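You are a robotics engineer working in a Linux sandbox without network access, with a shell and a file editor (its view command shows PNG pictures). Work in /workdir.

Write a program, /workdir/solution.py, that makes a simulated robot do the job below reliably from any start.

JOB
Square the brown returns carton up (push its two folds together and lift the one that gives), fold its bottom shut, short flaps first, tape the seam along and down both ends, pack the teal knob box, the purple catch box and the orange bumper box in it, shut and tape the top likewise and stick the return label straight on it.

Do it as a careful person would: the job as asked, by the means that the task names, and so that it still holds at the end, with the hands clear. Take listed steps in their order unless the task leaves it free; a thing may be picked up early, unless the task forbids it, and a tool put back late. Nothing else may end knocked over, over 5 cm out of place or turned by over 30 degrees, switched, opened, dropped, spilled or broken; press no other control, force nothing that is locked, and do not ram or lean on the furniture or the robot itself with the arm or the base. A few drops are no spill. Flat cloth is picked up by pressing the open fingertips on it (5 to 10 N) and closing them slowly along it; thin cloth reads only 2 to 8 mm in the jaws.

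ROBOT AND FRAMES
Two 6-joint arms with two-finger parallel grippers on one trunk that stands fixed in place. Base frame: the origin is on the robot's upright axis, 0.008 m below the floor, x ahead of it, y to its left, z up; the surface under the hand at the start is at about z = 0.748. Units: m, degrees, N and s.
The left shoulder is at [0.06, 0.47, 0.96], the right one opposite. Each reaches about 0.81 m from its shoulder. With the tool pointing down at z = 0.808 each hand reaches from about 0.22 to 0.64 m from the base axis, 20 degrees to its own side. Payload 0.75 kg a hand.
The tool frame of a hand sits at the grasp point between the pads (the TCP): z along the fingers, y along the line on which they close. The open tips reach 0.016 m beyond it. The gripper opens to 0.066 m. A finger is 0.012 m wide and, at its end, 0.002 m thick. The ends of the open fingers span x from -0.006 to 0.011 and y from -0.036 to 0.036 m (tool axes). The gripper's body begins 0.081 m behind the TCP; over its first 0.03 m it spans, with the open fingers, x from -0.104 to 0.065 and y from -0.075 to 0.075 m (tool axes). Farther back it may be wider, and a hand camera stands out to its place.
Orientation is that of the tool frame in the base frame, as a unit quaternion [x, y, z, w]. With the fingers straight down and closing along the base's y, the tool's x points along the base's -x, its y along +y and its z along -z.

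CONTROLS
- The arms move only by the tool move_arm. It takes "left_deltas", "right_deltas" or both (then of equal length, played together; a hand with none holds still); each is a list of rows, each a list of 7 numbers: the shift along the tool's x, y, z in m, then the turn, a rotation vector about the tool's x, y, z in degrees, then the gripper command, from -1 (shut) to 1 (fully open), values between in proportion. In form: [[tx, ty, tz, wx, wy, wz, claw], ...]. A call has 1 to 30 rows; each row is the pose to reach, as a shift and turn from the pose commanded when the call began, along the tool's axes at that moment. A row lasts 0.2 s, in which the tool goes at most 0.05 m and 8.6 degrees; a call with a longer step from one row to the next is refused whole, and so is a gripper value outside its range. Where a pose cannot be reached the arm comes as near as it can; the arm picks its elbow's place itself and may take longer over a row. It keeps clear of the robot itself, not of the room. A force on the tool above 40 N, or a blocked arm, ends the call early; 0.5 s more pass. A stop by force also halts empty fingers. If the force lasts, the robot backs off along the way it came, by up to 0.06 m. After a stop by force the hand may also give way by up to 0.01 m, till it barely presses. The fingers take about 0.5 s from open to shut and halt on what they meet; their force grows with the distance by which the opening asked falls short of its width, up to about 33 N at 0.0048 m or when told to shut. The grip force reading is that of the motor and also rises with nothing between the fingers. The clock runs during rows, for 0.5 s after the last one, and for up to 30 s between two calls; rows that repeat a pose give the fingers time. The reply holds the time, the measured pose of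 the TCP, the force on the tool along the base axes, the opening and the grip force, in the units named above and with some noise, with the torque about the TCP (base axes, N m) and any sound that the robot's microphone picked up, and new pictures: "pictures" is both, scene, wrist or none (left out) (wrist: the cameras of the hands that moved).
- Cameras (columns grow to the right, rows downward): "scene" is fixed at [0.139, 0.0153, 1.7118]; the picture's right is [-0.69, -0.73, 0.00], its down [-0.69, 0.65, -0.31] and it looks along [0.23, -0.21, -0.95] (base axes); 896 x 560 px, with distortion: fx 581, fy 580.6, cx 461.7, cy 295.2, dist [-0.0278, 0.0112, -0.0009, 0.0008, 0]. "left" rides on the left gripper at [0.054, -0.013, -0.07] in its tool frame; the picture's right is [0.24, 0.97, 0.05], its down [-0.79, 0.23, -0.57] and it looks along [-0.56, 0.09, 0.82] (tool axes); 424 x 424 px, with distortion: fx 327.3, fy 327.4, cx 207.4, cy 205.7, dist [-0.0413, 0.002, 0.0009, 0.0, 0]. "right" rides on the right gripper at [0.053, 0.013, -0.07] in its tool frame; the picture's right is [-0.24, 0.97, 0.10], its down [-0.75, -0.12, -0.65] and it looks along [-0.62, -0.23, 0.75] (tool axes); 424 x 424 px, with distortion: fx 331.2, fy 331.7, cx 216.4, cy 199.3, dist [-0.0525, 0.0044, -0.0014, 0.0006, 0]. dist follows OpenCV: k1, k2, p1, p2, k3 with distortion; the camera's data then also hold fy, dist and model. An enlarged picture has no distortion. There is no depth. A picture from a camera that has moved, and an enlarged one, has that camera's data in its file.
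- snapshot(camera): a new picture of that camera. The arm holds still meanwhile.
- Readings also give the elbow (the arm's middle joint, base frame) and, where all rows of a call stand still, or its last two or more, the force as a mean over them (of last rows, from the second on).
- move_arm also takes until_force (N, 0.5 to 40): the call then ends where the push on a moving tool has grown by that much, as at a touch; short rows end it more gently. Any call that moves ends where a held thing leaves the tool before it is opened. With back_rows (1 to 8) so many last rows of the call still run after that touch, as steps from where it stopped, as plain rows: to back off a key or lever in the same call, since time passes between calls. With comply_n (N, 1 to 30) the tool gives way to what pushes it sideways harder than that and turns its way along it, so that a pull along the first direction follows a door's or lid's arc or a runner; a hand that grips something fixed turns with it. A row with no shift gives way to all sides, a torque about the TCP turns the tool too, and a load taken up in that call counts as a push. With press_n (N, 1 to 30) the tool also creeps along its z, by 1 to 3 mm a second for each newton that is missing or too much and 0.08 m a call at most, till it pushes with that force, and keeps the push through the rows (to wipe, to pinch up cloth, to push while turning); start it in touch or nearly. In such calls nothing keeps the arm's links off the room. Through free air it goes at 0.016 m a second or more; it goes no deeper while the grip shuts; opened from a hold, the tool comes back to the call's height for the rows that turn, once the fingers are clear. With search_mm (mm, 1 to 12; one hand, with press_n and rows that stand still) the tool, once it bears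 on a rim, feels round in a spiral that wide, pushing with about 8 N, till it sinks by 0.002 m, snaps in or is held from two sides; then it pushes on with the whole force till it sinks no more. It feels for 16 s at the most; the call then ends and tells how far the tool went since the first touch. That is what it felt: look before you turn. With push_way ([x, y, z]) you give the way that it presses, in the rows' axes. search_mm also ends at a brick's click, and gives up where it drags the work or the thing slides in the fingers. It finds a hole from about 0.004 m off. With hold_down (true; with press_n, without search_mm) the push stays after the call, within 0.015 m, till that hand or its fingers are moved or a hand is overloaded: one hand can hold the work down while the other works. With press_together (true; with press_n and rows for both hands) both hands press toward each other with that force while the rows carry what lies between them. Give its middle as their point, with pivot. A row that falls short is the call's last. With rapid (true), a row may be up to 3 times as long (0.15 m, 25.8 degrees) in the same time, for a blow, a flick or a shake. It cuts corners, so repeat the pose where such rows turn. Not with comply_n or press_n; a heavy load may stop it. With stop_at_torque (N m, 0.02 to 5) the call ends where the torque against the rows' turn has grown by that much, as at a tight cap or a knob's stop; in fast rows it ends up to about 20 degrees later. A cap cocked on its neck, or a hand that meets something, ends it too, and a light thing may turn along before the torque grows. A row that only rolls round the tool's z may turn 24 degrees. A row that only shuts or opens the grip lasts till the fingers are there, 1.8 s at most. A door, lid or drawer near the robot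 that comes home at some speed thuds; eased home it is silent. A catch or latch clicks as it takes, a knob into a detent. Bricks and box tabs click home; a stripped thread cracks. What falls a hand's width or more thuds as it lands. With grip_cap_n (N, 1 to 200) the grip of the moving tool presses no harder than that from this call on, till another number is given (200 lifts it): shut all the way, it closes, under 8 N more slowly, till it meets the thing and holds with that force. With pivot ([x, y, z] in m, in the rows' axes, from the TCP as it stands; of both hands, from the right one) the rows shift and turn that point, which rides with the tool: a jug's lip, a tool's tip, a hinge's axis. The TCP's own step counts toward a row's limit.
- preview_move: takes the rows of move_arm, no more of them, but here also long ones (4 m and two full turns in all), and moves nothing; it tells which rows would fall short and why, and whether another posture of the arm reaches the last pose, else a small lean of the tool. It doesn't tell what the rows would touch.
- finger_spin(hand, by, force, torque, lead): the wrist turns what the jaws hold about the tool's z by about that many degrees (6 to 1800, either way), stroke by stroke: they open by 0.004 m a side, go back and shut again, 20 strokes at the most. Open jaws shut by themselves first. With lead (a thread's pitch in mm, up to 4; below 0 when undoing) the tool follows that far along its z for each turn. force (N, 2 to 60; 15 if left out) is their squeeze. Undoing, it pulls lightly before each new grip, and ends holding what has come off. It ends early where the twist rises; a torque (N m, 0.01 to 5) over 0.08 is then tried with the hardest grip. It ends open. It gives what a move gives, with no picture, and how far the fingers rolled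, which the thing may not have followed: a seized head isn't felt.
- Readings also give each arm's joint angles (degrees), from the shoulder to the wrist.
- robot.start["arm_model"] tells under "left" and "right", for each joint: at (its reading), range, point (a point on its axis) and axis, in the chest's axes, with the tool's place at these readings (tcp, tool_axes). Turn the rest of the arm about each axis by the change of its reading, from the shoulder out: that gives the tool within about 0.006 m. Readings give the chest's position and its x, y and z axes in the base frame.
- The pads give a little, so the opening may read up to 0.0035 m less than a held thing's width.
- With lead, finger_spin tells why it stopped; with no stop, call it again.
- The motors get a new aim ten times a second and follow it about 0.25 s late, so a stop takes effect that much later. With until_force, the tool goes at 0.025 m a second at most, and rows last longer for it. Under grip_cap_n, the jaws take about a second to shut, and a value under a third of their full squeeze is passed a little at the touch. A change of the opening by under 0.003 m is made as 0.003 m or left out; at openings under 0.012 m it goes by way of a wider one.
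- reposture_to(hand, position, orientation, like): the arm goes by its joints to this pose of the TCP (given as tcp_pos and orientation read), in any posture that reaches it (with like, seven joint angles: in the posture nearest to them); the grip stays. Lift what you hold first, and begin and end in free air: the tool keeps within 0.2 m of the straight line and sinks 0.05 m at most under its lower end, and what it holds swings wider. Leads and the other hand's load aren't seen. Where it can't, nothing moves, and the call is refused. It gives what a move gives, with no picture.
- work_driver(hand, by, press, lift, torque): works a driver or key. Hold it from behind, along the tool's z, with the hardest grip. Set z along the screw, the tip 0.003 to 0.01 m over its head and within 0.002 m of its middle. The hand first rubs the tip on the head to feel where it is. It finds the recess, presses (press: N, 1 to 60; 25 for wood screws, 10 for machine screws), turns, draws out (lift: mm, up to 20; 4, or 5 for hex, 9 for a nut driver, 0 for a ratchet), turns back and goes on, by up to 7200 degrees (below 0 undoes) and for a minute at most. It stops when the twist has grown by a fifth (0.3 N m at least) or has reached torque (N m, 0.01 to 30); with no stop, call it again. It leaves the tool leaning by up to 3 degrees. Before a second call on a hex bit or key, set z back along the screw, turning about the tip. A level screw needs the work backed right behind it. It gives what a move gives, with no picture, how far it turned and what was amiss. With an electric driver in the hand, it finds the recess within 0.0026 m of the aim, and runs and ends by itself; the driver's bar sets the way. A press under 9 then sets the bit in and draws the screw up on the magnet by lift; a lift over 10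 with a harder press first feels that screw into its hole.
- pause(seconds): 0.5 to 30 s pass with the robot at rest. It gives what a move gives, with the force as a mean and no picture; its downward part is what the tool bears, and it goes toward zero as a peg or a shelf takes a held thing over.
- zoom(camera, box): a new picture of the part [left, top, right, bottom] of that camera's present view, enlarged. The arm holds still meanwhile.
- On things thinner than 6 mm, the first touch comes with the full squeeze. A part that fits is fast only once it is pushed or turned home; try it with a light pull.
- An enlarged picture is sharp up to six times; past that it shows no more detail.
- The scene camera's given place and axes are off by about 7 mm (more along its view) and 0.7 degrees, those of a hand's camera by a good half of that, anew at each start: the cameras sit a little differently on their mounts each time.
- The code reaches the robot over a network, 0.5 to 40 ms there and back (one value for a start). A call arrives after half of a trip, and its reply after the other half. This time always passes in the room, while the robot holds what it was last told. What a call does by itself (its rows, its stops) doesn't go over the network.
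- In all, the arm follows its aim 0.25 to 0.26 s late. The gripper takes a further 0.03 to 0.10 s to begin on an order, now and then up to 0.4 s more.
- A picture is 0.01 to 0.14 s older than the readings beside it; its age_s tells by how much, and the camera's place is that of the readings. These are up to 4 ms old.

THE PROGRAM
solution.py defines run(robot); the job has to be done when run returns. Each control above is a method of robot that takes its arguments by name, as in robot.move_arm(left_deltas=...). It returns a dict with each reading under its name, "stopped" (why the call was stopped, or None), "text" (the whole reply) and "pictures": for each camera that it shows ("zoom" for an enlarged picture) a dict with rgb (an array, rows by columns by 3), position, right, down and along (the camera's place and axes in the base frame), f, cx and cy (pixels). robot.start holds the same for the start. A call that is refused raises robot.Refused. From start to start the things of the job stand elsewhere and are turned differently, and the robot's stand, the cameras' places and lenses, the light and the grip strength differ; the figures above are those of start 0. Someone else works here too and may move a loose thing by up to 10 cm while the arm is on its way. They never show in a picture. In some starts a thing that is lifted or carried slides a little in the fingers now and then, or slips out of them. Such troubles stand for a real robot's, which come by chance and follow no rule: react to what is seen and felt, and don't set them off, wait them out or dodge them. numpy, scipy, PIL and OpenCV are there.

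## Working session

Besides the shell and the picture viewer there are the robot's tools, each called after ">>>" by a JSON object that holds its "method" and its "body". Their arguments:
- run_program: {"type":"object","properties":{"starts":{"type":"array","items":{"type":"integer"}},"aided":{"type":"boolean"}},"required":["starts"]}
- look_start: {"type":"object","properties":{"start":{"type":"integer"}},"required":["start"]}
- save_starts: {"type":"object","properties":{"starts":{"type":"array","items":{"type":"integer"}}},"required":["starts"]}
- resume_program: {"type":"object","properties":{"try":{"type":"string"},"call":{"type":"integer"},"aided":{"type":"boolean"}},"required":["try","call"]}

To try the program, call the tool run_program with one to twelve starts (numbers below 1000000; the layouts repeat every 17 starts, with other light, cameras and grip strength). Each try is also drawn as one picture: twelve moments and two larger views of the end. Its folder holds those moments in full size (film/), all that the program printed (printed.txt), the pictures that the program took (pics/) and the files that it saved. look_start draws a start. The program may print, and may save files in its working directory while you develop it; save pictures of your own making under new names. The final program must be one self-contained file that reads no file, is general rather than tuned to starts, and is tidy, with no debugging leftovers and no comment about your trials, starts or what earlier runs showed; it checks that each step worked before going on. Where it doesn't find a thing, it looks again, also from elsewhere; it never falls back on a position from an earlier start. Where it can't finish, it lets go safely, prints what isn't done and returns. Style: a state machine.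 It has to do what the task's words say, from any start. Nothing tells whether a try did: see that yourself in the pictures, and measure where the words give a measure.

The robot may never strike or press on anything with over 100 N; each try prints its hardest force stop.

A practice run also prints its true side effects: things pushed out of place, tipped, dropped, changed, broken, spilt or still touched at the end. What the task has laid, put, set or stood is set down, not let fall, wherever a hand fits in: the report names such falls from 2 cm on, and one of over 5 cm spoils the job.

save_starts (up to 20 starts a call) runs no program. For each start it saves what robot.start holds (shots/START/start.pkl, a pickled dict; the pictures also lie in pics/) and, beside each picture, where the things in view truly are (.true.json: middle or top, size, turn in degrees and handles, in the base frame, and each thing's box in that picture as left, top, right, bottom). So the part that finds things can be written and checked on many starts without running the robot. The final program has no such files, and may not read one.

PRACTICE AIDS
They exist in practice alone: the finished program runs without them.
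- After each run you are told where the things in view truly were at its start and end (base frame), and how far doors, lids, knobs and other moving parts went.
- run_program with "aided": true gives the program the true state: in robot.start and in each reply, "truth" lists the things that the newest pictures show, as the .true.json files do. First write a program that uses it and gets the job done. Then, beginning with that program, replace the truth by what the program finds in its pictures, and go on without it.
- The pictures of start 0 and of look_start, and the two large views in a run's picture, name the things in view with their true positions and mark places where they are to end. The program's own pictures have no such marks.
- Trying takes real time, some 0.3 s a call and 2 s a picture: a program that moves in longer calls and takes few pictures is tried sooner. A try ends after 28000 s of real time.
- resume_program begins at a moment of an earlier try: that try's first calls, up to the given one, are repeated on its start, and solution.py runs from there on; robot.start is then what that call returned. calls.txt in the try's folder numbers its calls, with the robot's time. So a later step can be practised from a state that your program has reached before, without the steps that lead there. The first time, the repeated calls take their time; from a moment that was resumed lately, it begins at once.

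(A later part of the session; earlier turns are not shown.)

```bash
cd /workdir && cat src/p6*.py src/p7*.py | head -c 29500
```

```text
# ---------------------------------------------------------------- the opened carton

CARTON, TABLE = "carton", "table"
LYING, BOTTOM_UP, UPRIGHT = 90, 0, 180  # its postures, by its roll about its length
FAR_END, LEFT_SIDE, NEAR_END, RIGHT_SIDE = SIDES = range(4)  # a quarter turn apart
SHORT_FLAPS, LONG_FLAPS = [FAR_END, NEAR_END], [LEFT_SIDE, RIGHT_SIDE]
END_FACE = HALF_LENGTH + BOARD
TAPE_HALF = vec(END_FACE, 0.024, 0.0003)


class Carton:
    """The opened carton: x, y, yaw, table height, corner angle and its four upper flaps' angles.

    While it lies on a long wall, x and y are those of that wall's middle.
    """

    def __init__(self, posture, params, taped=False):
        self.posture, self.params, self.taped = posture, params, taped
        self.yaw, self.corner, self.flaps = params[2], params[4], params[5:]
        self.along, self.across = heading(self.yaw), heading(self.yaw + 90)
        self.centre, self.axes = pose_of(params)
        if posture == LYING:
            self.axes = self.axes @ turn(0, 90)
            self.centre += BOARD * Z + HALF_WIDTH * self.axes @ heading(self.corner)
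        else:
            self.centre += (HALF_HEIGHT + BOARD / 2 + FLAP * (posture == BOTTOM_UP)) * Z

    def with_params(self, params):
        return Carton(self.posture, params, self.taped)

    def with_flaps(self, sides, angle):
        return self.with_params(np.r_[self.params[:5], np.where(np.isin(SIDES, sides), angle, self.flaps)])

    def toward(self, other, share, height):
        """The centre, at a height, and the yaw on a share of the way to another place."""
        x, y, yaw = (self.params + share * (other.params - self.params))[:3]
        return vec(x, y, height), yaw

    def top(self, along=0.0, across=0.0, up=0.0):
        """A point, from the middle of the upper face as it is when shut."""
        return self.centre + self.axes @ vec(along, across, up + HALF_HEIGHT + BOARD / 2)

    @property
    def footprint(self):
        """The space that it takes up when standing, with some to spare."""
        return Slab(self.centre, self.axes, vec(END_FACE + 0.02, HALF_WIDTH + 0.02, 0.2))

    def hinge(self, side):
        """The middle of an upper flap's crease, and axes whose x points out of the carton."""
        if side in LONG_FLAPS:
            middle, axes, height = HALF_WIDTH * heading(self.corner + 90 * side - 90), turn(2, 90 * side), HALF_HEIGHT
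        else:
            middle, axes = HALF_LENGTH * heading(90 * side), turn(2, self.corner + 90 * side - 90)
            height = HALF_HEIGHT - BOARD
        return self.centre + self.axes @ (middle + axes @ vec(BOARD / 2, 0, height)), self.axes @ axes

    def outline(self):
        parts = [sheet_outline(Slab(self.top(up=0.002), self.axes, TAPE_HALF), (9, 2))] * self.taped
        for side in SIDES:
            hinge, axes = self.hinge(side)
            short = side in SHORT_FLAPS
            length, height, count = (HALF_WIDTH, HALF_HEIGHT - BOARD, 5) if short else (HALF_LENGTH, HALF_HEIGHT, 7)
            flap, bent = vec(BOARD / 2, length - BOARD * short, FLAP / 2), axes @ turn(1, -self.flaps[side])
            wall = Slab(hinge - height * axes[:, 2], axes, vec(BOARD / 2, length, height))
            parts += [slab_outline(wall, (0, count * (self.posture == UPRIGHT), 4)),
                      slab_outline(Slab(hinge + FLAP / 2 * bent[:, 2], bent, flap), (0, count, 3))]
            if self.posture != UPRIGHT:
                parts.append(slab_outline(Slab(hinge - (2 * height + FLAP / 2) * axes[:, 2], axes, flap), (0, count, 3)))
        return assemble(parts)

    @property
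    def slabs(self):
        return self.outline.slabs

    @property
    def looseness(self):
        """What a mishap may have changed in its shape."""
        return {} if self.taped else {"corners": range(15, 125, 5)} if self.posture == LYING else {"flaps": SIDES}

    def sighted(self, views, others, flaps=(), corners=()):
        """The carton as the views show it, and how well they do (0: not at all).

        The flaps named may be at any angle, and its corner angle any of those given.
        """
        fitter = Fitter(lambda params: self.with_params(params).outline, views, others)
        leeway = vec(0.01, 0.01, 4, 0, 3, *[3 * (self.posture != LYING and not self.taped)] * 4)

        def swept(params, index, values):
            return fitter.search([np.r_[params[:index], value, params[index + 1:]] for value in values], blur=0.002)[0]

        def settled(params):
            for side in flaps:
                params = swept(params, 5 + side, range(-12, 115, 3))
            return fitter.refine(params, leeway)

        starts = [np.r_[self.params[:4], corner, self.flaps] for corner in corners or [self.corner]]
        fit = settled(fitter.locate(starts, leeway, 0.024 if corners else 0.008, (-3, 0, 3), 0.004))
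        for radius, turns, step in ((0.03, (-8, -4, 0, 4, 8), 0.005), (0.14, range(-36, 37, 4), 0.008)):
            other = fitter.locate([fit], leeway, radius, turns, step, 2)
            if fitter.support(other) > 1.1 * fitter.support(fit):
                fit = settled(other)
        LOG("carton", fit, fitter.support(fit))
        return self.with_params(fit), fitter.support(fit) * (fitter.support(fit) > 0.18)


# ---------------------------------------------------------------- the bench

SURVEY_JOINTS = {
    LEFT: [(-60, 15, 107, 77, 42, 29), (-53, 12, 93, 13, 60, -63), (-40, 9, 110, -44, 31, -23),
           (-14, -10, 139, -84, 29, -105), (-31, 29, 60, -59, 60, -119), (-17, 28, 62, -53, 76, -13),
           (-10, 2, 114, -37, 82, -2)],
    RIGHT: [(22, -23, 142, -52, 29, -72), (51, 25, 97, -82, 75, -54), (41, 18, 89, -9, 61, 67),
            (14, 14, 78, 45, 61, 120), (35, 24, 72, 16, 67, 33), (5, 20, 81, 59, 87, -2),
            (10, -30, 150, 78, 39, -5)]}


def block(low, high):
    return Slab((vec(*low) + high) / 2, np.eye(3), (vec(*high) - low) / 2)


def easiest(choices, rate):
    """The first choice that rates as easy, else the best one; with its rating."""
    best = None, -np.inf
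    for choice in choices:
        best = max(best, (choice, rate(choice)), key=lambda pair: pair[1])
        if best[1] >= 0.6:
            break
    return best


def alike(params, other, leeway=1):
    """Whether two places of a thing are much the same."""
    return np.linalg.norm((params - other)[:3] / (0.02, 0.02, 10)) < leeway


def bearing(hand, point):
    """The azimuth of a point from a hand's shoulder."""
    return azimuth_of(point - SHOULDER[hand])


class Bench:
    """What is known of the table and the things on it, and the looking that keeps it true."""

    def __init__(self, mover):
        self.mover, self.eyes = mover, Eyes(mover)
        self.things = things_of_the_job()
        self.table = self.edge = self.own_area = None
        self.survey_views = []
        self.rivals = []  # how else the carton may have ended up, should the present step go wrong
        mover.obstacles["unknown"] = [block((0.1, -1, 0), (1.3, 1, 0.86)), block((0.6, -1, 0), (1.3, 1, 1))]

    def others(self, *names):
        return [slab for other in self.things if other not in names for slab in self.mover.obstacles.get(other, [])]

    def room(self, slabs, names):
        """The least gap between some slabs and the things named."""
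        points = np.vstack([self.things[name].outline.points for name in names])
        return min(distance_to(slab, points).min() for slab in slabs)

    def note(self, name, thing=None):
        """Records where a thing now is."""
        self.things[name] = thing or self.things[name]
        self.mover.obstacles[name] = self.things[name].slabs
        if name == CARTON:
            self.mover.obstacles.pop(FLAT, None)

    def survey(self):
        """Looks at the table from all round, calibrates the arms and cameras and finds the things."""
        views = self.survey_views
        aside = 8 * sin(5 * len(views)) * vec(1, 0, 0, 0, 0, 1)
        for pair in zip(*SURVEY_JOINTS.values()):
            self.mover.travel(hold=2, **{h: [Waypoint(*forward(h, aside + q), OPEN)] for h, q in zip(HANDS, pair)})
            views += [self.eyes.wrist(hand) for hand in HANDS]
        self.park()
        views += [self.eyes.scene(vec(0.47, y, 0.75), 0.29) for y in (0.22, -0.1, -0.42)]
        self.table = table_height(self.eyes.calibrate(views))
        DUMP("survey", views)
        for name, thing in self.things.items():
            thing.params = None
            if not thing.find(views, self.table, self.others(name)):
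                raise Setback(f"the {name} was not found")
            self.note(name)
        foot, facing = self.things[GUIDE].pose
        self.edge = min(table_edge(views, self.table, self.others(GUN)), foot[0] - 0.33)
        corners = np.vstack([thing.outline.points[:, :2] for thing in self.things.values()])
        self.own_area = cv2.convexHull(np.vstack([corners, corners * (0, 1) + (self.edge, 0)]).astype(np.float32))
        border = max(self.things[name].params[1] for name in BOXES) + 0.06
        self.mover.obstacles[TABLE] = [block((0.15, -1, 0), (1.3, 1, self.table))]
        self.mover.obstacles["unknown"] = [
            placed(Slab(LEAFLET.centre - 0.05 * LEAFLET.axes[:, 2], LEAFLET.axes, vec(0.15, 0.25, 0.05)), foot, facing),
            block((0.15, border, 0), (1.3, 1, self.table + 0.03)),
            block(self.things[LABEL].pose[0] + (-0.03, 0.08, 0), (1.3, 1, self.table + 0.08)),
            block(foot + (-0.05, 0.55, 0), (1.3, 1, self.table + 0.27)),
            block((foot[0] + 0.2, -1, 0), (1.3, 1, self.table + 0.3))]
        views.clear()

    def park(self, hands=HANDS):
        """Folds arms back to where they hide least of the table from the scene camera."""
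        spots = level_grid((0.28, -0.6), (0.76, 0.36), 0.75, 0.05)
        goals = {}
        for hand in hands:
            arm = self.mover.arms[hand]
            choices = [vec(waist * MIRROR[hand][0], -35, 125, 0, 80, 0) for waist in range(0, -121, -20)]
            q = min(choices, key=lambda q: behind_balls(self.eyes.overview.place, spots, *arm.balls(q)).sum())
            if rows_apart(q, arm.q) > 2:
                goals[hand] = [Waypoint(*forward(hand, q), arm.claw, bend=1)]
        if goals:
            self.mover.travel(**goals)

    def watch(self, target, hands=HANDS, aside=0):
        """Draws hands back to where their cameras show a place and they hardly hide it."""
        around = target + level_grid((-0.12, -0.12), (0.13, 0.13), 0, 0.04)
        goals = {}
        for hand in hands:
            arm = self.mover.arms[hand]

            def cost(waypoint):
                q = inverse(hand, waypoint.place, waypoint.axes)
                hidden = behind_balls(self.eyes.overview.place, around, *arm.balls(q)).mean()
                return 2 * hidden + abs((q - arm.q) / JOINT_STEP).max() / 60 - self.mover.ease(hand, [waypoint])

            choices = []
            for swing, pitch, distance in itertools.product((-35, -15, 5, 25), (36, 48, 60), (0.3, 0.4, 0.5)):
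                azimuth = bearing(hand, target) - MIRROR[hand][0] * (swing + aside)
                axes = aim(azimuth, pitch + 34)
                choices.append(Waypoint(target - distance * aim(azimuth, pitch)[:, 2] - axes @ CAMERA_PLACE, axes, OPEN))
            goals[hand] = [min(choices, key=cost)]
        self.mover.travel(hold=2, **goals)

    def middle(self, name):
        thing = self.things[name]
        return thing.top() if name == CARTON else np.mean([slab.centre for slab in thing.slabs], axis=0)

    def glance(self, name, hands, **loose):
        """Whether a thing is found in what the scene camera and some hands' cameras now show."""
        thing = self.things[name]
        views = [self.eyes.scene(self.middle(name), 0.3 if name in (FLAT, CARTON, GUN) else 0.2)]
        views += [self.eyes.wrist(hand) for hand in hands]
        DUMP(name.split()[0], views, thing=thing.params, posture=getattr(thing, "posture", None), taped=getattr(thing, "taped", None), others=self.others(name), loose=loose)
        if name == CARTON:
            thing, support = thing.sighted(views, self.others(name), **loose)
        else:
            support = thing.find(views, self.table, self.others(name))
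        if support:
            self.note(name, thing)
        return support > 0

    def look(self, name, hands=HANDS, step_back=False, **loose):
        """Sees where a thing now is; from other places too, where the present views fail or surprise."""
        for attempt in range(step_back, 4):
            if attempt > step_back:
                hands = self.mover.empty(HANDS)
            if attempt and hands:
                self.watch(self.middle(name), hands, 20 * (attempt == 3))
            expected = self.things[name].params
            if self.glance(name, hands, **loose):
                if attempt or alike(self.things[name].params, expected):
                    return self.things[name]
        raise Setback(f"the {name} was not found")

    def approach(self, name, plan):
        """Brings the hands to the start of a plan, made anew as long as the thing is seen to have moved.

        `plan` gives a list of waypoints for each hand; the last such plan is returned.
        """
        paths = plan()
        for _ in range(4):
            self.park(self.mover.empty(set(HANDS) - set(paths)))
            self.mover.travel(hold=2, **paths)
            self.look(name, self.mover.empty(paths))
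            paths = plan()
            here = {hand: self.mover.arms[hand].waypoint for hand in paths}
            if all(np.linalg.norm(path[0].place - here[hand].place) < 0.02
                   and angle_between(path[0].axes, here[hand].axes) < 12 for hand, path in paths.items()):
                return paths
        raise Setback(f"the {name} does not stay in one place")

    def find_carton(self):
        """Looks which of its possible postures the carton has after a mishap."""
        guesses = [self.things[CARTON], *self.rivals] if CARTON in self.things else self.rivals
        if not guesses:
            return
        hands, middle = self.mover.empty(HANDS), guesses[-1].centre
        self.watch(middle, hands)
        views = [self.eyes.scene(middle, 0.35), *map(self.eyes.wrist, hands)]
        others = self.others(CARTON, FLAT)
        carton, support = max((guess.sighted(views, others, **guess.looseness) for guess in guesses), key=lambda fit: fit[1])
        flat = self.things[FLAT]
        if guesses[0].posture == LYING and not guesses[0].taped and flat.find(views, self.table, others) > support:
            self.things.pop(CARTON, None)
            self.mover.obstacles.pop(CARTON, None)
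            self.note(FLAT)
        else:
            require(support, "the carton was not found")
            self.note(CARTON, carton)
        self.rivals = []

    def lift(self, hand, cargo, height):
        """Makes sure that a hand has got hold of a thing, and lifts it."""
        self.mover.arms[hand].cargo = cargo
        self.mover.check_hold(hand)
        del self.mover.obstacles[cargo.name]
        self.mover.shift(0.08, **{hand: height * Z})
        self.mover.check_hold(hand)

    def free_hands(self):
        """Sets the carton down, notes what has been dropped, and takes the hands up out of the work."""
        mover = self.mover
        carrying = [hand for hand in HANDS if mover.arms[hand].cargo.name == CARTON and mover.holding(hand)]
        if carrying:
            mover.let_down(carrying)
        for hand, arm in mover.arms.items():
            mover.anchor(hand)
            name = arm.cargo.name
            if name and not mover.holding(hand):
                if name != CARTON:
                    place, axes = arm.pose
                    self.things[name].params = np.r_[(place + axes @ arm.cargo.centre)[:2], self.things[name].params[2:]]
                arm.cargo = EMPTY
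                self.note(name)
            if arm.cargo is EMPTY:
                mover.grip(hand, claw_for(mover.opening(hand) + 0.012), grip_cap_n=200)
        for hand, arm in mover.arms.items():
            back = moved(arm.waypoint, 0.01 * Z - 0.02 * arm.pose[1][:, 2] * (arm.cargo is EMPTY))
            rises = [[back, moved(back, up * Z)] for up in (0.03, 0.07, 0.12, 0.17)]
            if mover.clearance(hand, arm.q) < SAFE_GAP:
                mover.go(0.08, **{hand: easiest(rises, lambda path: mover.ease(hand, path[1:]))[0]})


# ---------------------------------------------------------------- opening the carton

SHEET = Slab(HALF_WIDTH * X, np.eye(3), vec(HALF_WIDTH + HALF_LENGTH, HALF_HEIGHT + FLAP, 0.015))
LEFT_OF_SHEET = Slab(-HALF_LENGTH * X, np.eye(3), vec(0.046, HALF_HEIGHT + FLAP, 0.045))
FLAT_CORNER = 2
# Corner angles with the force between the folds; then with the push on the upper fold, along and down.
SQUEEZE = [(2, 0), (2, 16), (8, 16), (18, 14), (30, 11), (45, 8), (60, 6.5), (72, 6), (80, 6)]
OVERFOLD = [(82, 6, 17), (95, 4, 16), (105, 2.5, 12), (115, 2, 9), (125, 2, 7), (136, 2.5, 6)]
EASE_OFF = [(120, 2, 2), (105, 1.5, 1), (90, 0, 0), (78, 0, 0)]


def folds(params, corner):
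    """The lying carton's low left fold and its right one, at a corner angle."""
    origin, axes = pose_of(params)
    low = origin + axes @ vec(-HALF_LENGTH, 0, BOARD)
    return low, low + 2 * axes @ vec(HALF_LENGTH + HALF_WIDTH * cos(corner), 0, HALF_WIDTH * sin(corner))


def slid(params, by):
    return np.r_[params[:2] + by[:2], params[2:]]


def squeeze_path(hand, params, start, offset, swing, pitch):
    """Down beside a fold, then against it and along with it as the carton opens from a corner angle."""
    along, across = heading(params[2]), heading(params[2] + 90)
    reach = np.linalg.norm((folds(params, start)[1] - SHOULDER[RIGHT])[:2])
    path = []
    for corner, force in SQUEEZE:
        corner = max(corner, start)
        low, high = folds(params, corner)
        push = min(force, MOST_LAG * JOINT_STIFFNESS[0] / reach ** 2) * unit(high - low)
        if hand == LEFT:
            place = low + offset * across - (0.002 + BOARD * sin(corner)) * along - 0.0025 * Z
            path.append(Waypoint(place, aim(params[2] + swing, pitch, -90), SHUT, 0.6 * push * (1, 1, 0) - 9 * Z))
        else:
            axes = aim(params[2] + 180 + swing, np.interp(corner, (10, 80), (pitch, 74)))
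            path.append(Waypoint(high + offset * across + 0.0005 * Z + 0.003 * axes[:, 0], axes, -0.4, -push))
    beside = moved(path[0], 0.006 * along if hand == RIGHT else 0.002 * Z - 0.005 * along)
    return [moved(beside, 0.1 * Z), moved(beside, 0.03 * Z), beside] + path


def best_squeeze(mover, params, corner, ignore=()):
    """Paths for both hands with the flat carton at a place, and how easy they are."""
    styles = {LEFT: itertools.product((0, -0.02, 0.02), (0, 15), (52, 57, 62, 45)),
              RIGHT: itertools.product((0, -0.02, 0.02), (0,), (62, 70, 78))}
    paths, eases = {}, {}
    for hand in HANDS:
        paths[hand], eases[hand] = easiest(
            (squeeze_path(hand, params, corner, *style) for style in styles[hand]),
            lambda path: mover.ease(hand, path[2::3], (FLAT, CARTON, TABLE, *ignore)))
    return paths, min(eases.values())


def place_to_open(bench):
    """The flat carton's parameters at the nearest place where both hands get at its folds."""
    params = bench.things[FLAT].params

    def room(by, slab):
        return bench.room([placed(slab, *pose_of(slid(params, by)))], (GUN, LABEL, GUIDE))

    def pinch_room(params):
        tube, standing = (Carton(posture, np.r_[params[:4], 90, 0, 0, 0, 0]) for posture in (LYING, BOTTOM_UP))
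        return easiest(PINCH_STYLES[::3], lambda style: bench.mover.ease(
            style[0], pinch_path(tube, standing, *style[1:])[:4], (FLAT, *BOXES)))[1]

    def rate(by):
        if by.any() and (params[0] + by[0] < bench.edge + 0.09
                         or min(room(share * by, SHEET) for share in (0.5, 1)) < min(room(NOUGHT, SHEET), 0.006)):
            return -9
        return min(best_squeeze(bench.mover, slid(params, by), FLAT_CORNER, BOXES)[1], pinch_room(slid(params, by)),
                   1 + room(by, LEFT_OF_SHEET) / 0.01 - 2) + 0.3 * (not by.any())

    shifts = [length * heading(way) for length in (0.015, 0.03, 0.05, 0.07, 0.1, 0.13) for way in range(270, -90, -20)]
    return slid(params, easiest([NOUGHT] + shifts, rate)[0])


def drag_flat(bench, goal):
    """The open right fingertips press on the flat carton and slide it."""
    flat = bench.things[FLAT]

    def drag_path(pitch):
        origin, axes = flat.pose
        by = pose_of(goal)[0] - origin
        place = origin + axes @ vec(HALF_WIDTH, 0, FOLD_HEIGHT + BOARD)
        down = Waypoint(place, aim(bearing(RIGHT, place), pitch), OPEN, -8 * Z)
        return [moved(down, 0.1 * Z), moved(down, 0.005 * Z), down, down._replace(force=3 * unit(by) - 8 * Z),
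                Waypoint(place + by, down.axes, OPEN, 3 * unit(by) - 8 * Z), moved(down, by), moved(down, by + 0.06 * Z)]

    bench.mover.go(0.06, **bench.approach(FLAT, lambda: {RIGHT: easiest(
        map(drag_path, (80, 90, 100, 65)), lambda path: bench.mover.ease(RIGHT, path, (FLAT, TABLE)))[0]}))
    flat.params = goal
    bench.note(FLAT)


def pop_open(bench):
    """Pushes the two folds together and lifts the right one until the carton stands nearly square."""
    mover = bench.mover
    name = CARTON if CARTON in bench.things else FLAT

    def plan():
        params = bench.things[name].params
        return best_squeeze(mover, params, params[4] if name == CARTON else FLAT_CORNER)[0]

    def go(speed, part):
        mover.go(speed, **{hand: path[part] for hand, path in paths.items()})
        TRACE(mover, bench, True)
        return mover.closing_in()

    paths = bench.approach(name, plan)
    bench.rivals = [Carton(LYING, np.r_[bench.things[name].params[:4], 88, 0, 0, 0, 0])]
    go(0.07, slice(1, 4))
    sag = mover.error(RIGHT)[2] * Z
    paths[RIGHT][3:5] = [waypoint._replace(place=waypoint.place - sag) for waypoint in paths[RIGHT][3:5]]
    squeezed = go(0.04, slice(3, 5))
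    if not -0.007 < go(0.04, slice(5, 8)) - squeezed < 0.02 or squeezed > 0.02:
        go(0.06, slice(6, 0, -1))
        raise Setback("the carton has not opened")
    bench.note(CARTON, bench.rivals.pop())
    go(0.05, slice(8, None))


def overfold(bench):
    """With the right fingers in the upper fold, bends the creases on so far that they spring back to square."""
    mover = bench.mover
    carton, start = bench.things[CARTON], mover.arms[RIGHT].waypoint

    def held(corner, push, down):
        by = folds(carton.params, corner)[1] - folds(carton.params, SQUEEZE[-1][0])[1]
        return Waypoint(start.place + by, start.axes, start.claw, -push * carton.along - down * Z)

    mover.go(right=[held(*OVERFOLD[0])])
    mover.go(left=[moved(mover.arms[LEFT].waypoint, up * Z - back * carton.along)
                   for up, back in ((0.01, 0.004), (0.07, 0.03), (0.15, 0.14))])
    TRACE(mover, bench, True)
    for step in OVERFOLD[1:]:
        mover.go(0.05, right=[held(*step)])
        TRACE(mover, bench, step[0] in (105, 136))
    mover.wait(20)
    mover.go(0.05, right=[held(*step) for step in EASE_OFF])
    mover.shift(right=0.05 * Z + 0.02 * carton.along)
    bench.look(CARTON, step_back=True, corners=range(20, 110, 5))


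# ---------------------------------------------------------------- carrying and turning it

CLAMP_FORCE, CLAMP_OPENING = 10, 0.056
CLAMP_STYLES = {LEFT: [(swing, pitch, -1) for swing in (0, -15, -30) for pitch in (10, 25, 42, 55)],
                RIGHT: [(swing, pitch, sense) for pitch in (35, 45, 25) for swing in (0, 25) for sense in (1, -1)]}
PINCH_STYLES = [(hand, slant, sense, on_way) for hand, slants in ((RIGHT, (15, 25, 0, 40)), (LEFT, (-55, -40)))
                for slant in slants for sense in (-1, 1) for on_way in (0.5, 1, 0)]


def pinch_path(carton, goal, slant, sense, on_way):
    """The way of a hand that takes the carton by a long flap, lifts it, swings it up if it lies, and sets it down."""
    hinge, axes = carton.hinge(LEFT_SIDE)
    fingers = axes @ vec(0, sin(slant), -cos(slant))
    hand, dipped = (frame(fingers - dip * Z, sense * axes[:, 0]) for dip in (0, 0.3 * (carton.posture == LYING)))
    pinch = hinge + (FLAP - 0.022) * axes[:, 2] - hand @ PAD_MIDDLE
    stations = [(0, carton.centre[2] + 0.055, 0)]
    stations += [(on_way, goal.centre[2] + 0.05, share) for share in (0.1, 0.3, 0.5, 0.7, 0.9)]
    stations += [(1, goal.centre[2] + up, share) for up, share in ((0.045, 0.92), (0.008, 0.95), (0, 1))]
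    path = [Waypoint(pinch - back * dipped[:, 2] + up * Z, dipped, 0.2)
            for back, up in ((0.034 / cos(slant), 0.04), (0.034 / cos(slant), -0.004), (0, 0.002))]
    for way, height, share in stations:
        centre, yaw = carton.toward(goal, way, height)
        turned = turn(2, yaw - carton.yaw) @ to_matrix(share * (goal.posture - carton.posture) * carton.along)
        path.append(Waypoint(centre + turned @ (pinch - carton.centre), turned @ hand, SHUT))
    return path + [moved(path[-1], 0.036 * Z)._replace(claw=0.2)]


def best_pinch(mover, carton, goal, ignore=()):
    (hand, *style), ease = easiest(PINCH_STYLES, lambda style: mover.ease(
        style[0], pinch_path(carton, goal, *style[1:]), (FLAT, CARTON, *ignore)))
    return {hand: pinch_path(carton, goal, *style)}, ease


def carry_by_flap(bench, goal):
    """Stands the open carton at a place with one hand; between two, the bare tube would fold up."""
    mover = bench.mover
    (hand, path), = bench.approach(CARTON, lambda: best_pinch(mover, bench.things[CARTON], goal)[0]).items()
    mover.go(0.07, **{hand: path[1:3]})
    mover.grip(hand, SHUT, grip_cap_n=200)
    bench.rivals = [goal]
    bench.lift(hand, Cargo(CARTON, BOARD, 0, NO_BALLS), 0.05)
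    mover.go(0.1, **{hand: path[3:-1]})
    mover.check_hold(hand)
    mover.grip(hand, path[-1].claw)
    mover.arms[hand].cargo = EMPTY
    bench.note(CARTON, goal)
    mover.go(**{hand: path[-1:]})
    bench.look(CARTON, step_back=True)
    bench.rivals = []


def fingers_on(point, inward, wish, sense):
    """The pose of shut fingers on a face, leaning from `inward` toward the direction wished for.

    Their tips hold best with the whole edge on the face, so they lean about that edge.
    """
    edge = unit(np.cross(inward, wish))
    along = to_matrix(45 * edge) @ inward
    axes = frame(along, sense * np.cross(along, edge))
    return point - axes @ PAD_MIDDLE, axes


def clamp_path(hand, carton, goal, swing, pitch, sense):
    """The way of a hand that bears on an end wall while the carton is slid to a place and turned over there.

    The shut right fingers are a pivot. The open left ones drive the roll; they hold only when
    about square to the wall, so they lean no more than that unless the table bears the carton.
    """
    low, high = carton.centre[2], goal.params[3] + 0.175
    stations = [(way, low, 0, lean * swing, lean * pitch, force)
                for way, lean, force in ((0, 1, 5), (0.5, 0.9, 5), (1, 0.6, 5), (1, 0, 7), (1, 0, CLAMP_FORCE))]
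    stations += [(1, high, share, 0, 0, CLAMP_FORCE) for share in np.linspace(0, 1, 9)]
    stations += [(1, goal.centre[2] + up, 1, 0, dip, CLAMP_FORCE) for up, dip in ((0.045, 0), (0.002, 20))]
    path = []
    for way, height, share, aside, dip, force in stations:
        centre, yaw = carton.toward(goal, way, height)
        inward = heading(yaw + 180 * (hand == RIGHT))
        point = centre - (END_FACE + 0.002) * inward
        if hand == RIGHT:
            path.append(Waypoint(*fingers_on(point, inward, aim(90 + swing, pitch)[:, 2], sense), SHUT, force * inward))
        else:
            axes = aim(yaw + aside, dip, sense * (90 - 180 * share))
            point += CLAMP_OPENING / 2 * (Z + aim(yaw + aside, dip)[:, 0])
            path.append(Waypoint(point - axes @ PAD_MIDDLE, axes, claw_for(CLAMP_OPENING), force * inward))
    first, last = (moved(waypoint, -0.02 * unit(waypoint.force)) for waypoint in (path[0], path[-1]))
    return [moved(first, 0.07 * Z - 0.02 * unit(path[0].force)), first, moved(path[0], NOUGHT), *path,
            moved(path[-1], NOUGHT), moved(last, 0.01 * Z), moved(last, 0.06 * Z - 0.01 * unit(path[-1].force))]


def best_clamp(mover, carton, goal, ignore=()):
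    paths, eases = {}, {}
    for hand in HANDS:
        paths[hand], eases[hand] = easiest((clamp_path(hand, carton, goal, *style) for style in CLAMP_STYLES[hand]),
                                           lambda path: mover.ease(hand, path, (FLAT, CARTON, *ignore)))
    return paths, min(eases.values())


def turning_room(carton, goal):
    """The space on the table that the carton and the hands take up when it is turned over."""
    centre, yaw = carton.toward(goal, 0.5, goal.centre[2])
    return [goal.footprint, Slab(centre, turn(2, yaw), goal.footprint.half),
            Slab(goal.top(-0.065), goal.axes, vec(END_FACE + 0.11, 0.035, 0.2))]


def turning_spot(bench):
    """The upright carton at the nearest place where both hands can set it down."""
    carton = bench.things[CARTON]

    def rate(goal):
        slabs = turning_room(carton, goal)
        ease = min(bench.room(slabs[:2], (GUN, LABEL, GUIDE)) / 0.02, (goal.centre[0] - bench.edge - 0.085) / 0.04,
                   max(bench.room(slabs, BOXES) / 0.005, 0.4))
        return min(ease, best_clamp(bench.mover, carton, goal, BOXES)[1]) if
```

```bash
cd /workdir && cat src/p6*.py src/p7*.py | tail -c +29501; cat src/p8*.py
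```

```text
 ease > 0 else -9

    spots = sorted(itertools.product(np.arange(0.32, 0.56, 0.02), np.arange(-0.3, -0.06, 0.03), (-55, -67, -80)),
                   key=lambda spot: np.linalg.norm((spot - carton.params[:3]) / (1, 1, 500)))
    return easiest((Carton(UPRIGHT, vec(*spot, bench.table, 90, 0, 0, 0, 0)) for spot in spots), rate)


def turn_over(bench, goal):
    """Takes the carton between both hands and sets it down the other way up."""
    mover = bench.mover
    paths = bench.approach(CARTON, lambda: best_clamp(mover, bench.things[CARTON], goal)[0])

    def go(speed, start, end=None):
        mover.go(speed, **{hand: path[start:end] for hand, path in paths.items()})

    go(0.08, 1, 2)
    go(0.04, 2, 4)
    bench.rivals = [Carton(LYING, np.r_[goal.params[:5], [90] * 4], taped=True), goal]
    for hand in HANDS:
        mover.arms[hand].cargo = Cargo(CARTON, mover.opening(hand), 0, NO_BALLS)
    for start, end in ((4, 6), (6, 8), (8, 9), (9, 13), (13, 17), (17, 18), (18, 19)):
        go(0.08, start, end)
        TRACE(mover, bench, True)
        if mover.closing_in() > 0.02:
            break
    for hand in HANDS:
        mover.arms[hand].cargo = EMPTY
    require(mover.closing_in() <= 0.02, "the carton has slipped out of the hands")
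    bench.note(CARTON, goal)
    go(0.06, -3)
    bench.look(CARTON, step_back=True)
    bench.rivals = []


# ---------------------------------------------------------------- folding its flaps

HALF_FOLDED, FOLDED = 38, 83  # least angles at which a flap rests once it is folded, and once it is creased


def fold_path(carton, side, sense, lean):
    """The shut fingertips press on a flap's edge, draw it inward along its arc and let it rise again."""
    hinge, axes = carton.hinge(side)
    out = axes[:, 0]
    hand = frame(lean * out - Z, sense * axes[:, 1])
    start = min(carton.flaps[side], 60)

    def on_edge(angle):
        edge = hinge + axes @ turn(1, -angle) @ vec(BOARD / 2, 0, FLAP - np.interp(angle, (40, 90), (0, 0.003)))
        force = -np.interp(angle, (15, 60), (8, 3.5)) * Z - np.interp(angle - start, (0, 10, 35), (0, 2, 0)) * out
        return Waypoint(edge - hand @ PAD_MIDDLE, hand, SHUT, force)

    path = [on_edge(angle) for angle in np.linspace(start, 95, 10)]
    return [moved(path[0], 0.03 * Z), moved(path[0], NOUGHT), *path,
            *(moved(on_edge(angle), up * Z) for angle, up in ((70, 0), (50, 0.002), (45, 0.045)))]


def crease_path(carton, side):
    """The open fingers go down astride an end wall and pinch its flap against it."""
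    hinge, axes = carton.hinge(side)
    out = axes[:, 0]
    hand = frame(0.27 * out + 0.2 * carton.across - Z, -carton.along)
    middle = hinge - 0.014 * out + 0.025 * carton.across
    down = [Waypoint(middle + height * Z + outward * out, hand, claw) for height, outward, claw in
            ((0.1, 0, OPEN), (0.04, 0, OPEN), (-0.02, 0, OPEN), (-0.03, 0, 0.4), (-0.038, 0.003, 0.1))]
    return down + [down[-1]._replace(claw=-0.35)] * 12 + down[-2::-1]


def best_fold(mover, carton, side):
    styles = itertools.product((0, 0.2, -0.2, 0.35, -0.35), (1, -1))
    return easiest((fold_path(carton, side, sense, lean) for lean, sense in styles),
                   lambda path: mover.ease(RIGHT, path[::2], (FLAT, CARTON)))


def fold_flap(bench, side):
    path = bench.approach(CARTON, lambda: {RIGHT: best_fold(bench.mover, bench.things[CARTON], side)[0]})[RIGHT]
    for part in (path[:3], path[3:6], path[6:12], path[12:]):
        bench.mover.go(0.05, 2, right=part)
        TRACE(bench.mover, bench, True, bench.things[CARTON].top())
    bench.note(CARTON, bench.things[CARTON].with_flaps([side], 50))


def crease_flap(bench, side):
    bench.mover.go(0.05, **bench.approach(CARTON, lambda: {RIGHT: crease_path(bench.things[CARTON], side)}))
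    bench.note(CARTON, bench.things[CARTON].with_flaps([side], 92))


# ---------------------------------------------------------------- moving and packing the boxes

# A hold on a box: the hand's azimuth from the box's length, its pitch and its roll.
TABLE_HOLDS = [(end, pitch, 0) for pitch in (90, 70, 55) for end in (0, 180)]
PACKING_HOLDS = [(0, 65, 0), (180, 65, 0)]
SLOT_OFFSET = 0.031


def box_waypoint(box, hold, params=None):
    """The open hand astride a box, a little beyond its middle if it leans."""
    body, = box.model(box.params if params is None else params).slabs
    end, pitch, _ = hold
    local = (body.half[0] - 0.032) * (pitch < 70) * heading(end) + (body.half[2] - 0.015) * Z
    return Waypoint(body.centre + body.axes @ local, body.axes @ aim(*hold), OPEN)


def box_path(box, hold, height, params=None, claw=OPEN):
    astride = box_waypoint(box, hold, params)._replace(claw=claw)
    return [moved(astride, height * Z), moved(astride, 0.03 * Z), astride]


def hold_ease(mover, hand, box, hold, params=None):
    astride = box_waypoint(box, hold, params)
    return min(mover.ease(hand, [astride], (box.name, TABLE, FLAT, "unknown")) + 0.3,
               mover.ease(hand, [moved(astride, 0.02 * Z), moved(astride, 0.08 * Z)], (box.name,)))


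def pick_box(bench, hand, box, choose_hold):
    """Grips a box and lifts it just clear of the others."""
    mover = bench.mover
    bench.approach(box.name, lambda: {hand: box_path(box, choose_hold(), 0.06)})
    hold = choose_hold()
    astride, (body,) = box_waypoint(box, hold), box.slabs
    mover.go(0.05, 2, **{hand: [moved(astride, 0.03 * Z), astride]})
    mover.grip(hand, SHUT, 6, grip_cap_n=14)
    centres = body.centre + np.outer((-0.6, 0, 0.6), body.half[0] * body.axes[:, 0])
    local = (centres - astride.place) @ astride.axes
    box.hold = hold
    bench.lift(hand, Cargo(box.name, 2 * body.half[1], 1, np.c_[local, [0.03] * 3], local[1]), 0.048)


def set_box_down(bench, hand, box, params, clear):
    """Lowers the held box from a height to where `params` have it, and rises again."""
    mover = bench.mover
    width = 2 * box.slabs[0].half[1]
    down = box_waypoint(box, box.hold, params)._replace(claw=SHUT)
    mover.check_hold(hand)
    mover.go(0.06, 2, **{hand: [moved(down, clear * Z), down]})
    TRACE(mover, bench, True, down.place)
    mover.grip(hand, claw_for(width + 0.01), 3, grip_cap_n=200)
    mover.arms[hand].cargo, box.params = EMPTY, params
    bench.note(box.name)
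    mover.shift(0.08, **{hand: clear * Z})


def shift_box(bench, box, suits):
    """Moves a box to the nearest free spot that `suits` rates as good."""
    mover = bench.mover
    neighbours = bench.others(box.name)
    pick_ease = {(hand, hold): hold_ease(mover, hand, box, hold) for hand in HANDS for hold in TABLE_HOLDS}

    def best_way(params):
        return easiest((way for way, ease in pick_ease.items() if ease > 0),
                       lambda way: min(pick_ease[way], hold_ease(mover, way[0], box, way[1], params)))

    def rate(params):
        points = box.model(params).points
        inside = min(cv2.pointPolygonTest(bench.own_area, (float(x), float(y)), True) for x, y, _ in points[-4:])
        ease = min(1 + inside / 0.03, (points[:, 0].min() - bench.edge) / 0.01,
                   min(distance_to(slab, points).min() for slab in neighbours) / 0.012)
        return min(ease, suits(params), best_way(params)[1]) if ease > 0.2 and suits(params) > 0 else -9

    spots = level_grid((-0.21, -0.3), (0.22, 0.22), 0, 0.015).reshape(-1, 3)
    moves = sorted(((*spot[:2], by, 0, 0) for spot in spots for by in range(-90, 91, 30)),
                   key=lambda move: math.hypot(move[0], move[1], move[2] / 2000))
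    goal, ease = easiest((box.params + move for move in moves), rate)
    LOG("shift", box.name, goal - box.params, ease, best_way(goal))
    if ease < 0:
        raise Setback(f"there is no free spot for the {box.name}")
    hand = best_way(goal)[0][0]
    pick_box(bench, hand, box, lambda: easiest(
        TABLE_HOLDS, lambda hold: min(hold_ease(mover, hand, box, hold, params) for params in (goal, None)))[0])
    mover.travel(**{hand: box_path(box, box.hold, 0.048, goal, SHUT)})
    set_box_down(bench, hand, box, goal, 0.048)


def clear_boxes(bench, slabs):
    """Moves every box that reaches into the slabs out of them."""
    for name in BOXES:
        box = bench.things[name]

        def suits(params):
            return 0.3 + min(distance_to(slab, box.model(params).points).min() for slab in slabs) / 0.02

        if name in bench.mover.obstacles and suits(box.params) < 0.3:
            shift_box(bench, box, suits)


def put_box_back(bench, hand):
    box = bench.things[bench.mover.arms[hand].cargo.name]
    bench.mover.travel(**{hand: box_path(box, box.hold, 0.048, claw=SHUT)})
    set_box_down(bench, hand, box, box.params, 0.048)


def slot_for(bench, box, hold):
    """Where a box goes: the first two across the carton's floor, the third on top of them."""
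    carton = bench.things[CARTON]
    along = {TEAL: -SLOT_OFFSET, PURPLE: SLOT_OFFSET, ORANGE: 0}[box.name]
    floor = bench.table + 2 * BOARD + 0.003 + (box.name == ORANGE) * 2 * bench.things[TEAL].slabs[0].half[2]
    middle = carton.top(along, HALF_WIDTH - 0.009 - box.slabs[0].half[0])
    return vec(*middle[:2], carton.yaw + 90 - hold[0], floor, box.params[4])


def pack_box(bench, box):
    mover = bench.mover

    def best_hold(params=None):
        return easiest(PACKING_HOLDS, lambda hold: hold_ease(mover, RIGHT, box, hold, params))

    if best_hold()[1] < 0.3:
        shift_box(bench, box, lambda params: best_hold(params)[1])
    pick_box(bench, RIGHT, box, lambda: best_hold()[0])
    hold = box.hold
    clear = bench.things[CARTON].top(up=FLAP + 0.025)[2] - slot_for(bench, box, hold)[3]
    bench.approach(CARTON, lambda: {RIGHT: box_path(box, hold, clear, slot_for(bench, box, hold), SHUT)})
    set_box_down(bench, RIGHT, box, slot_for(bench, box, hold), clear)
```

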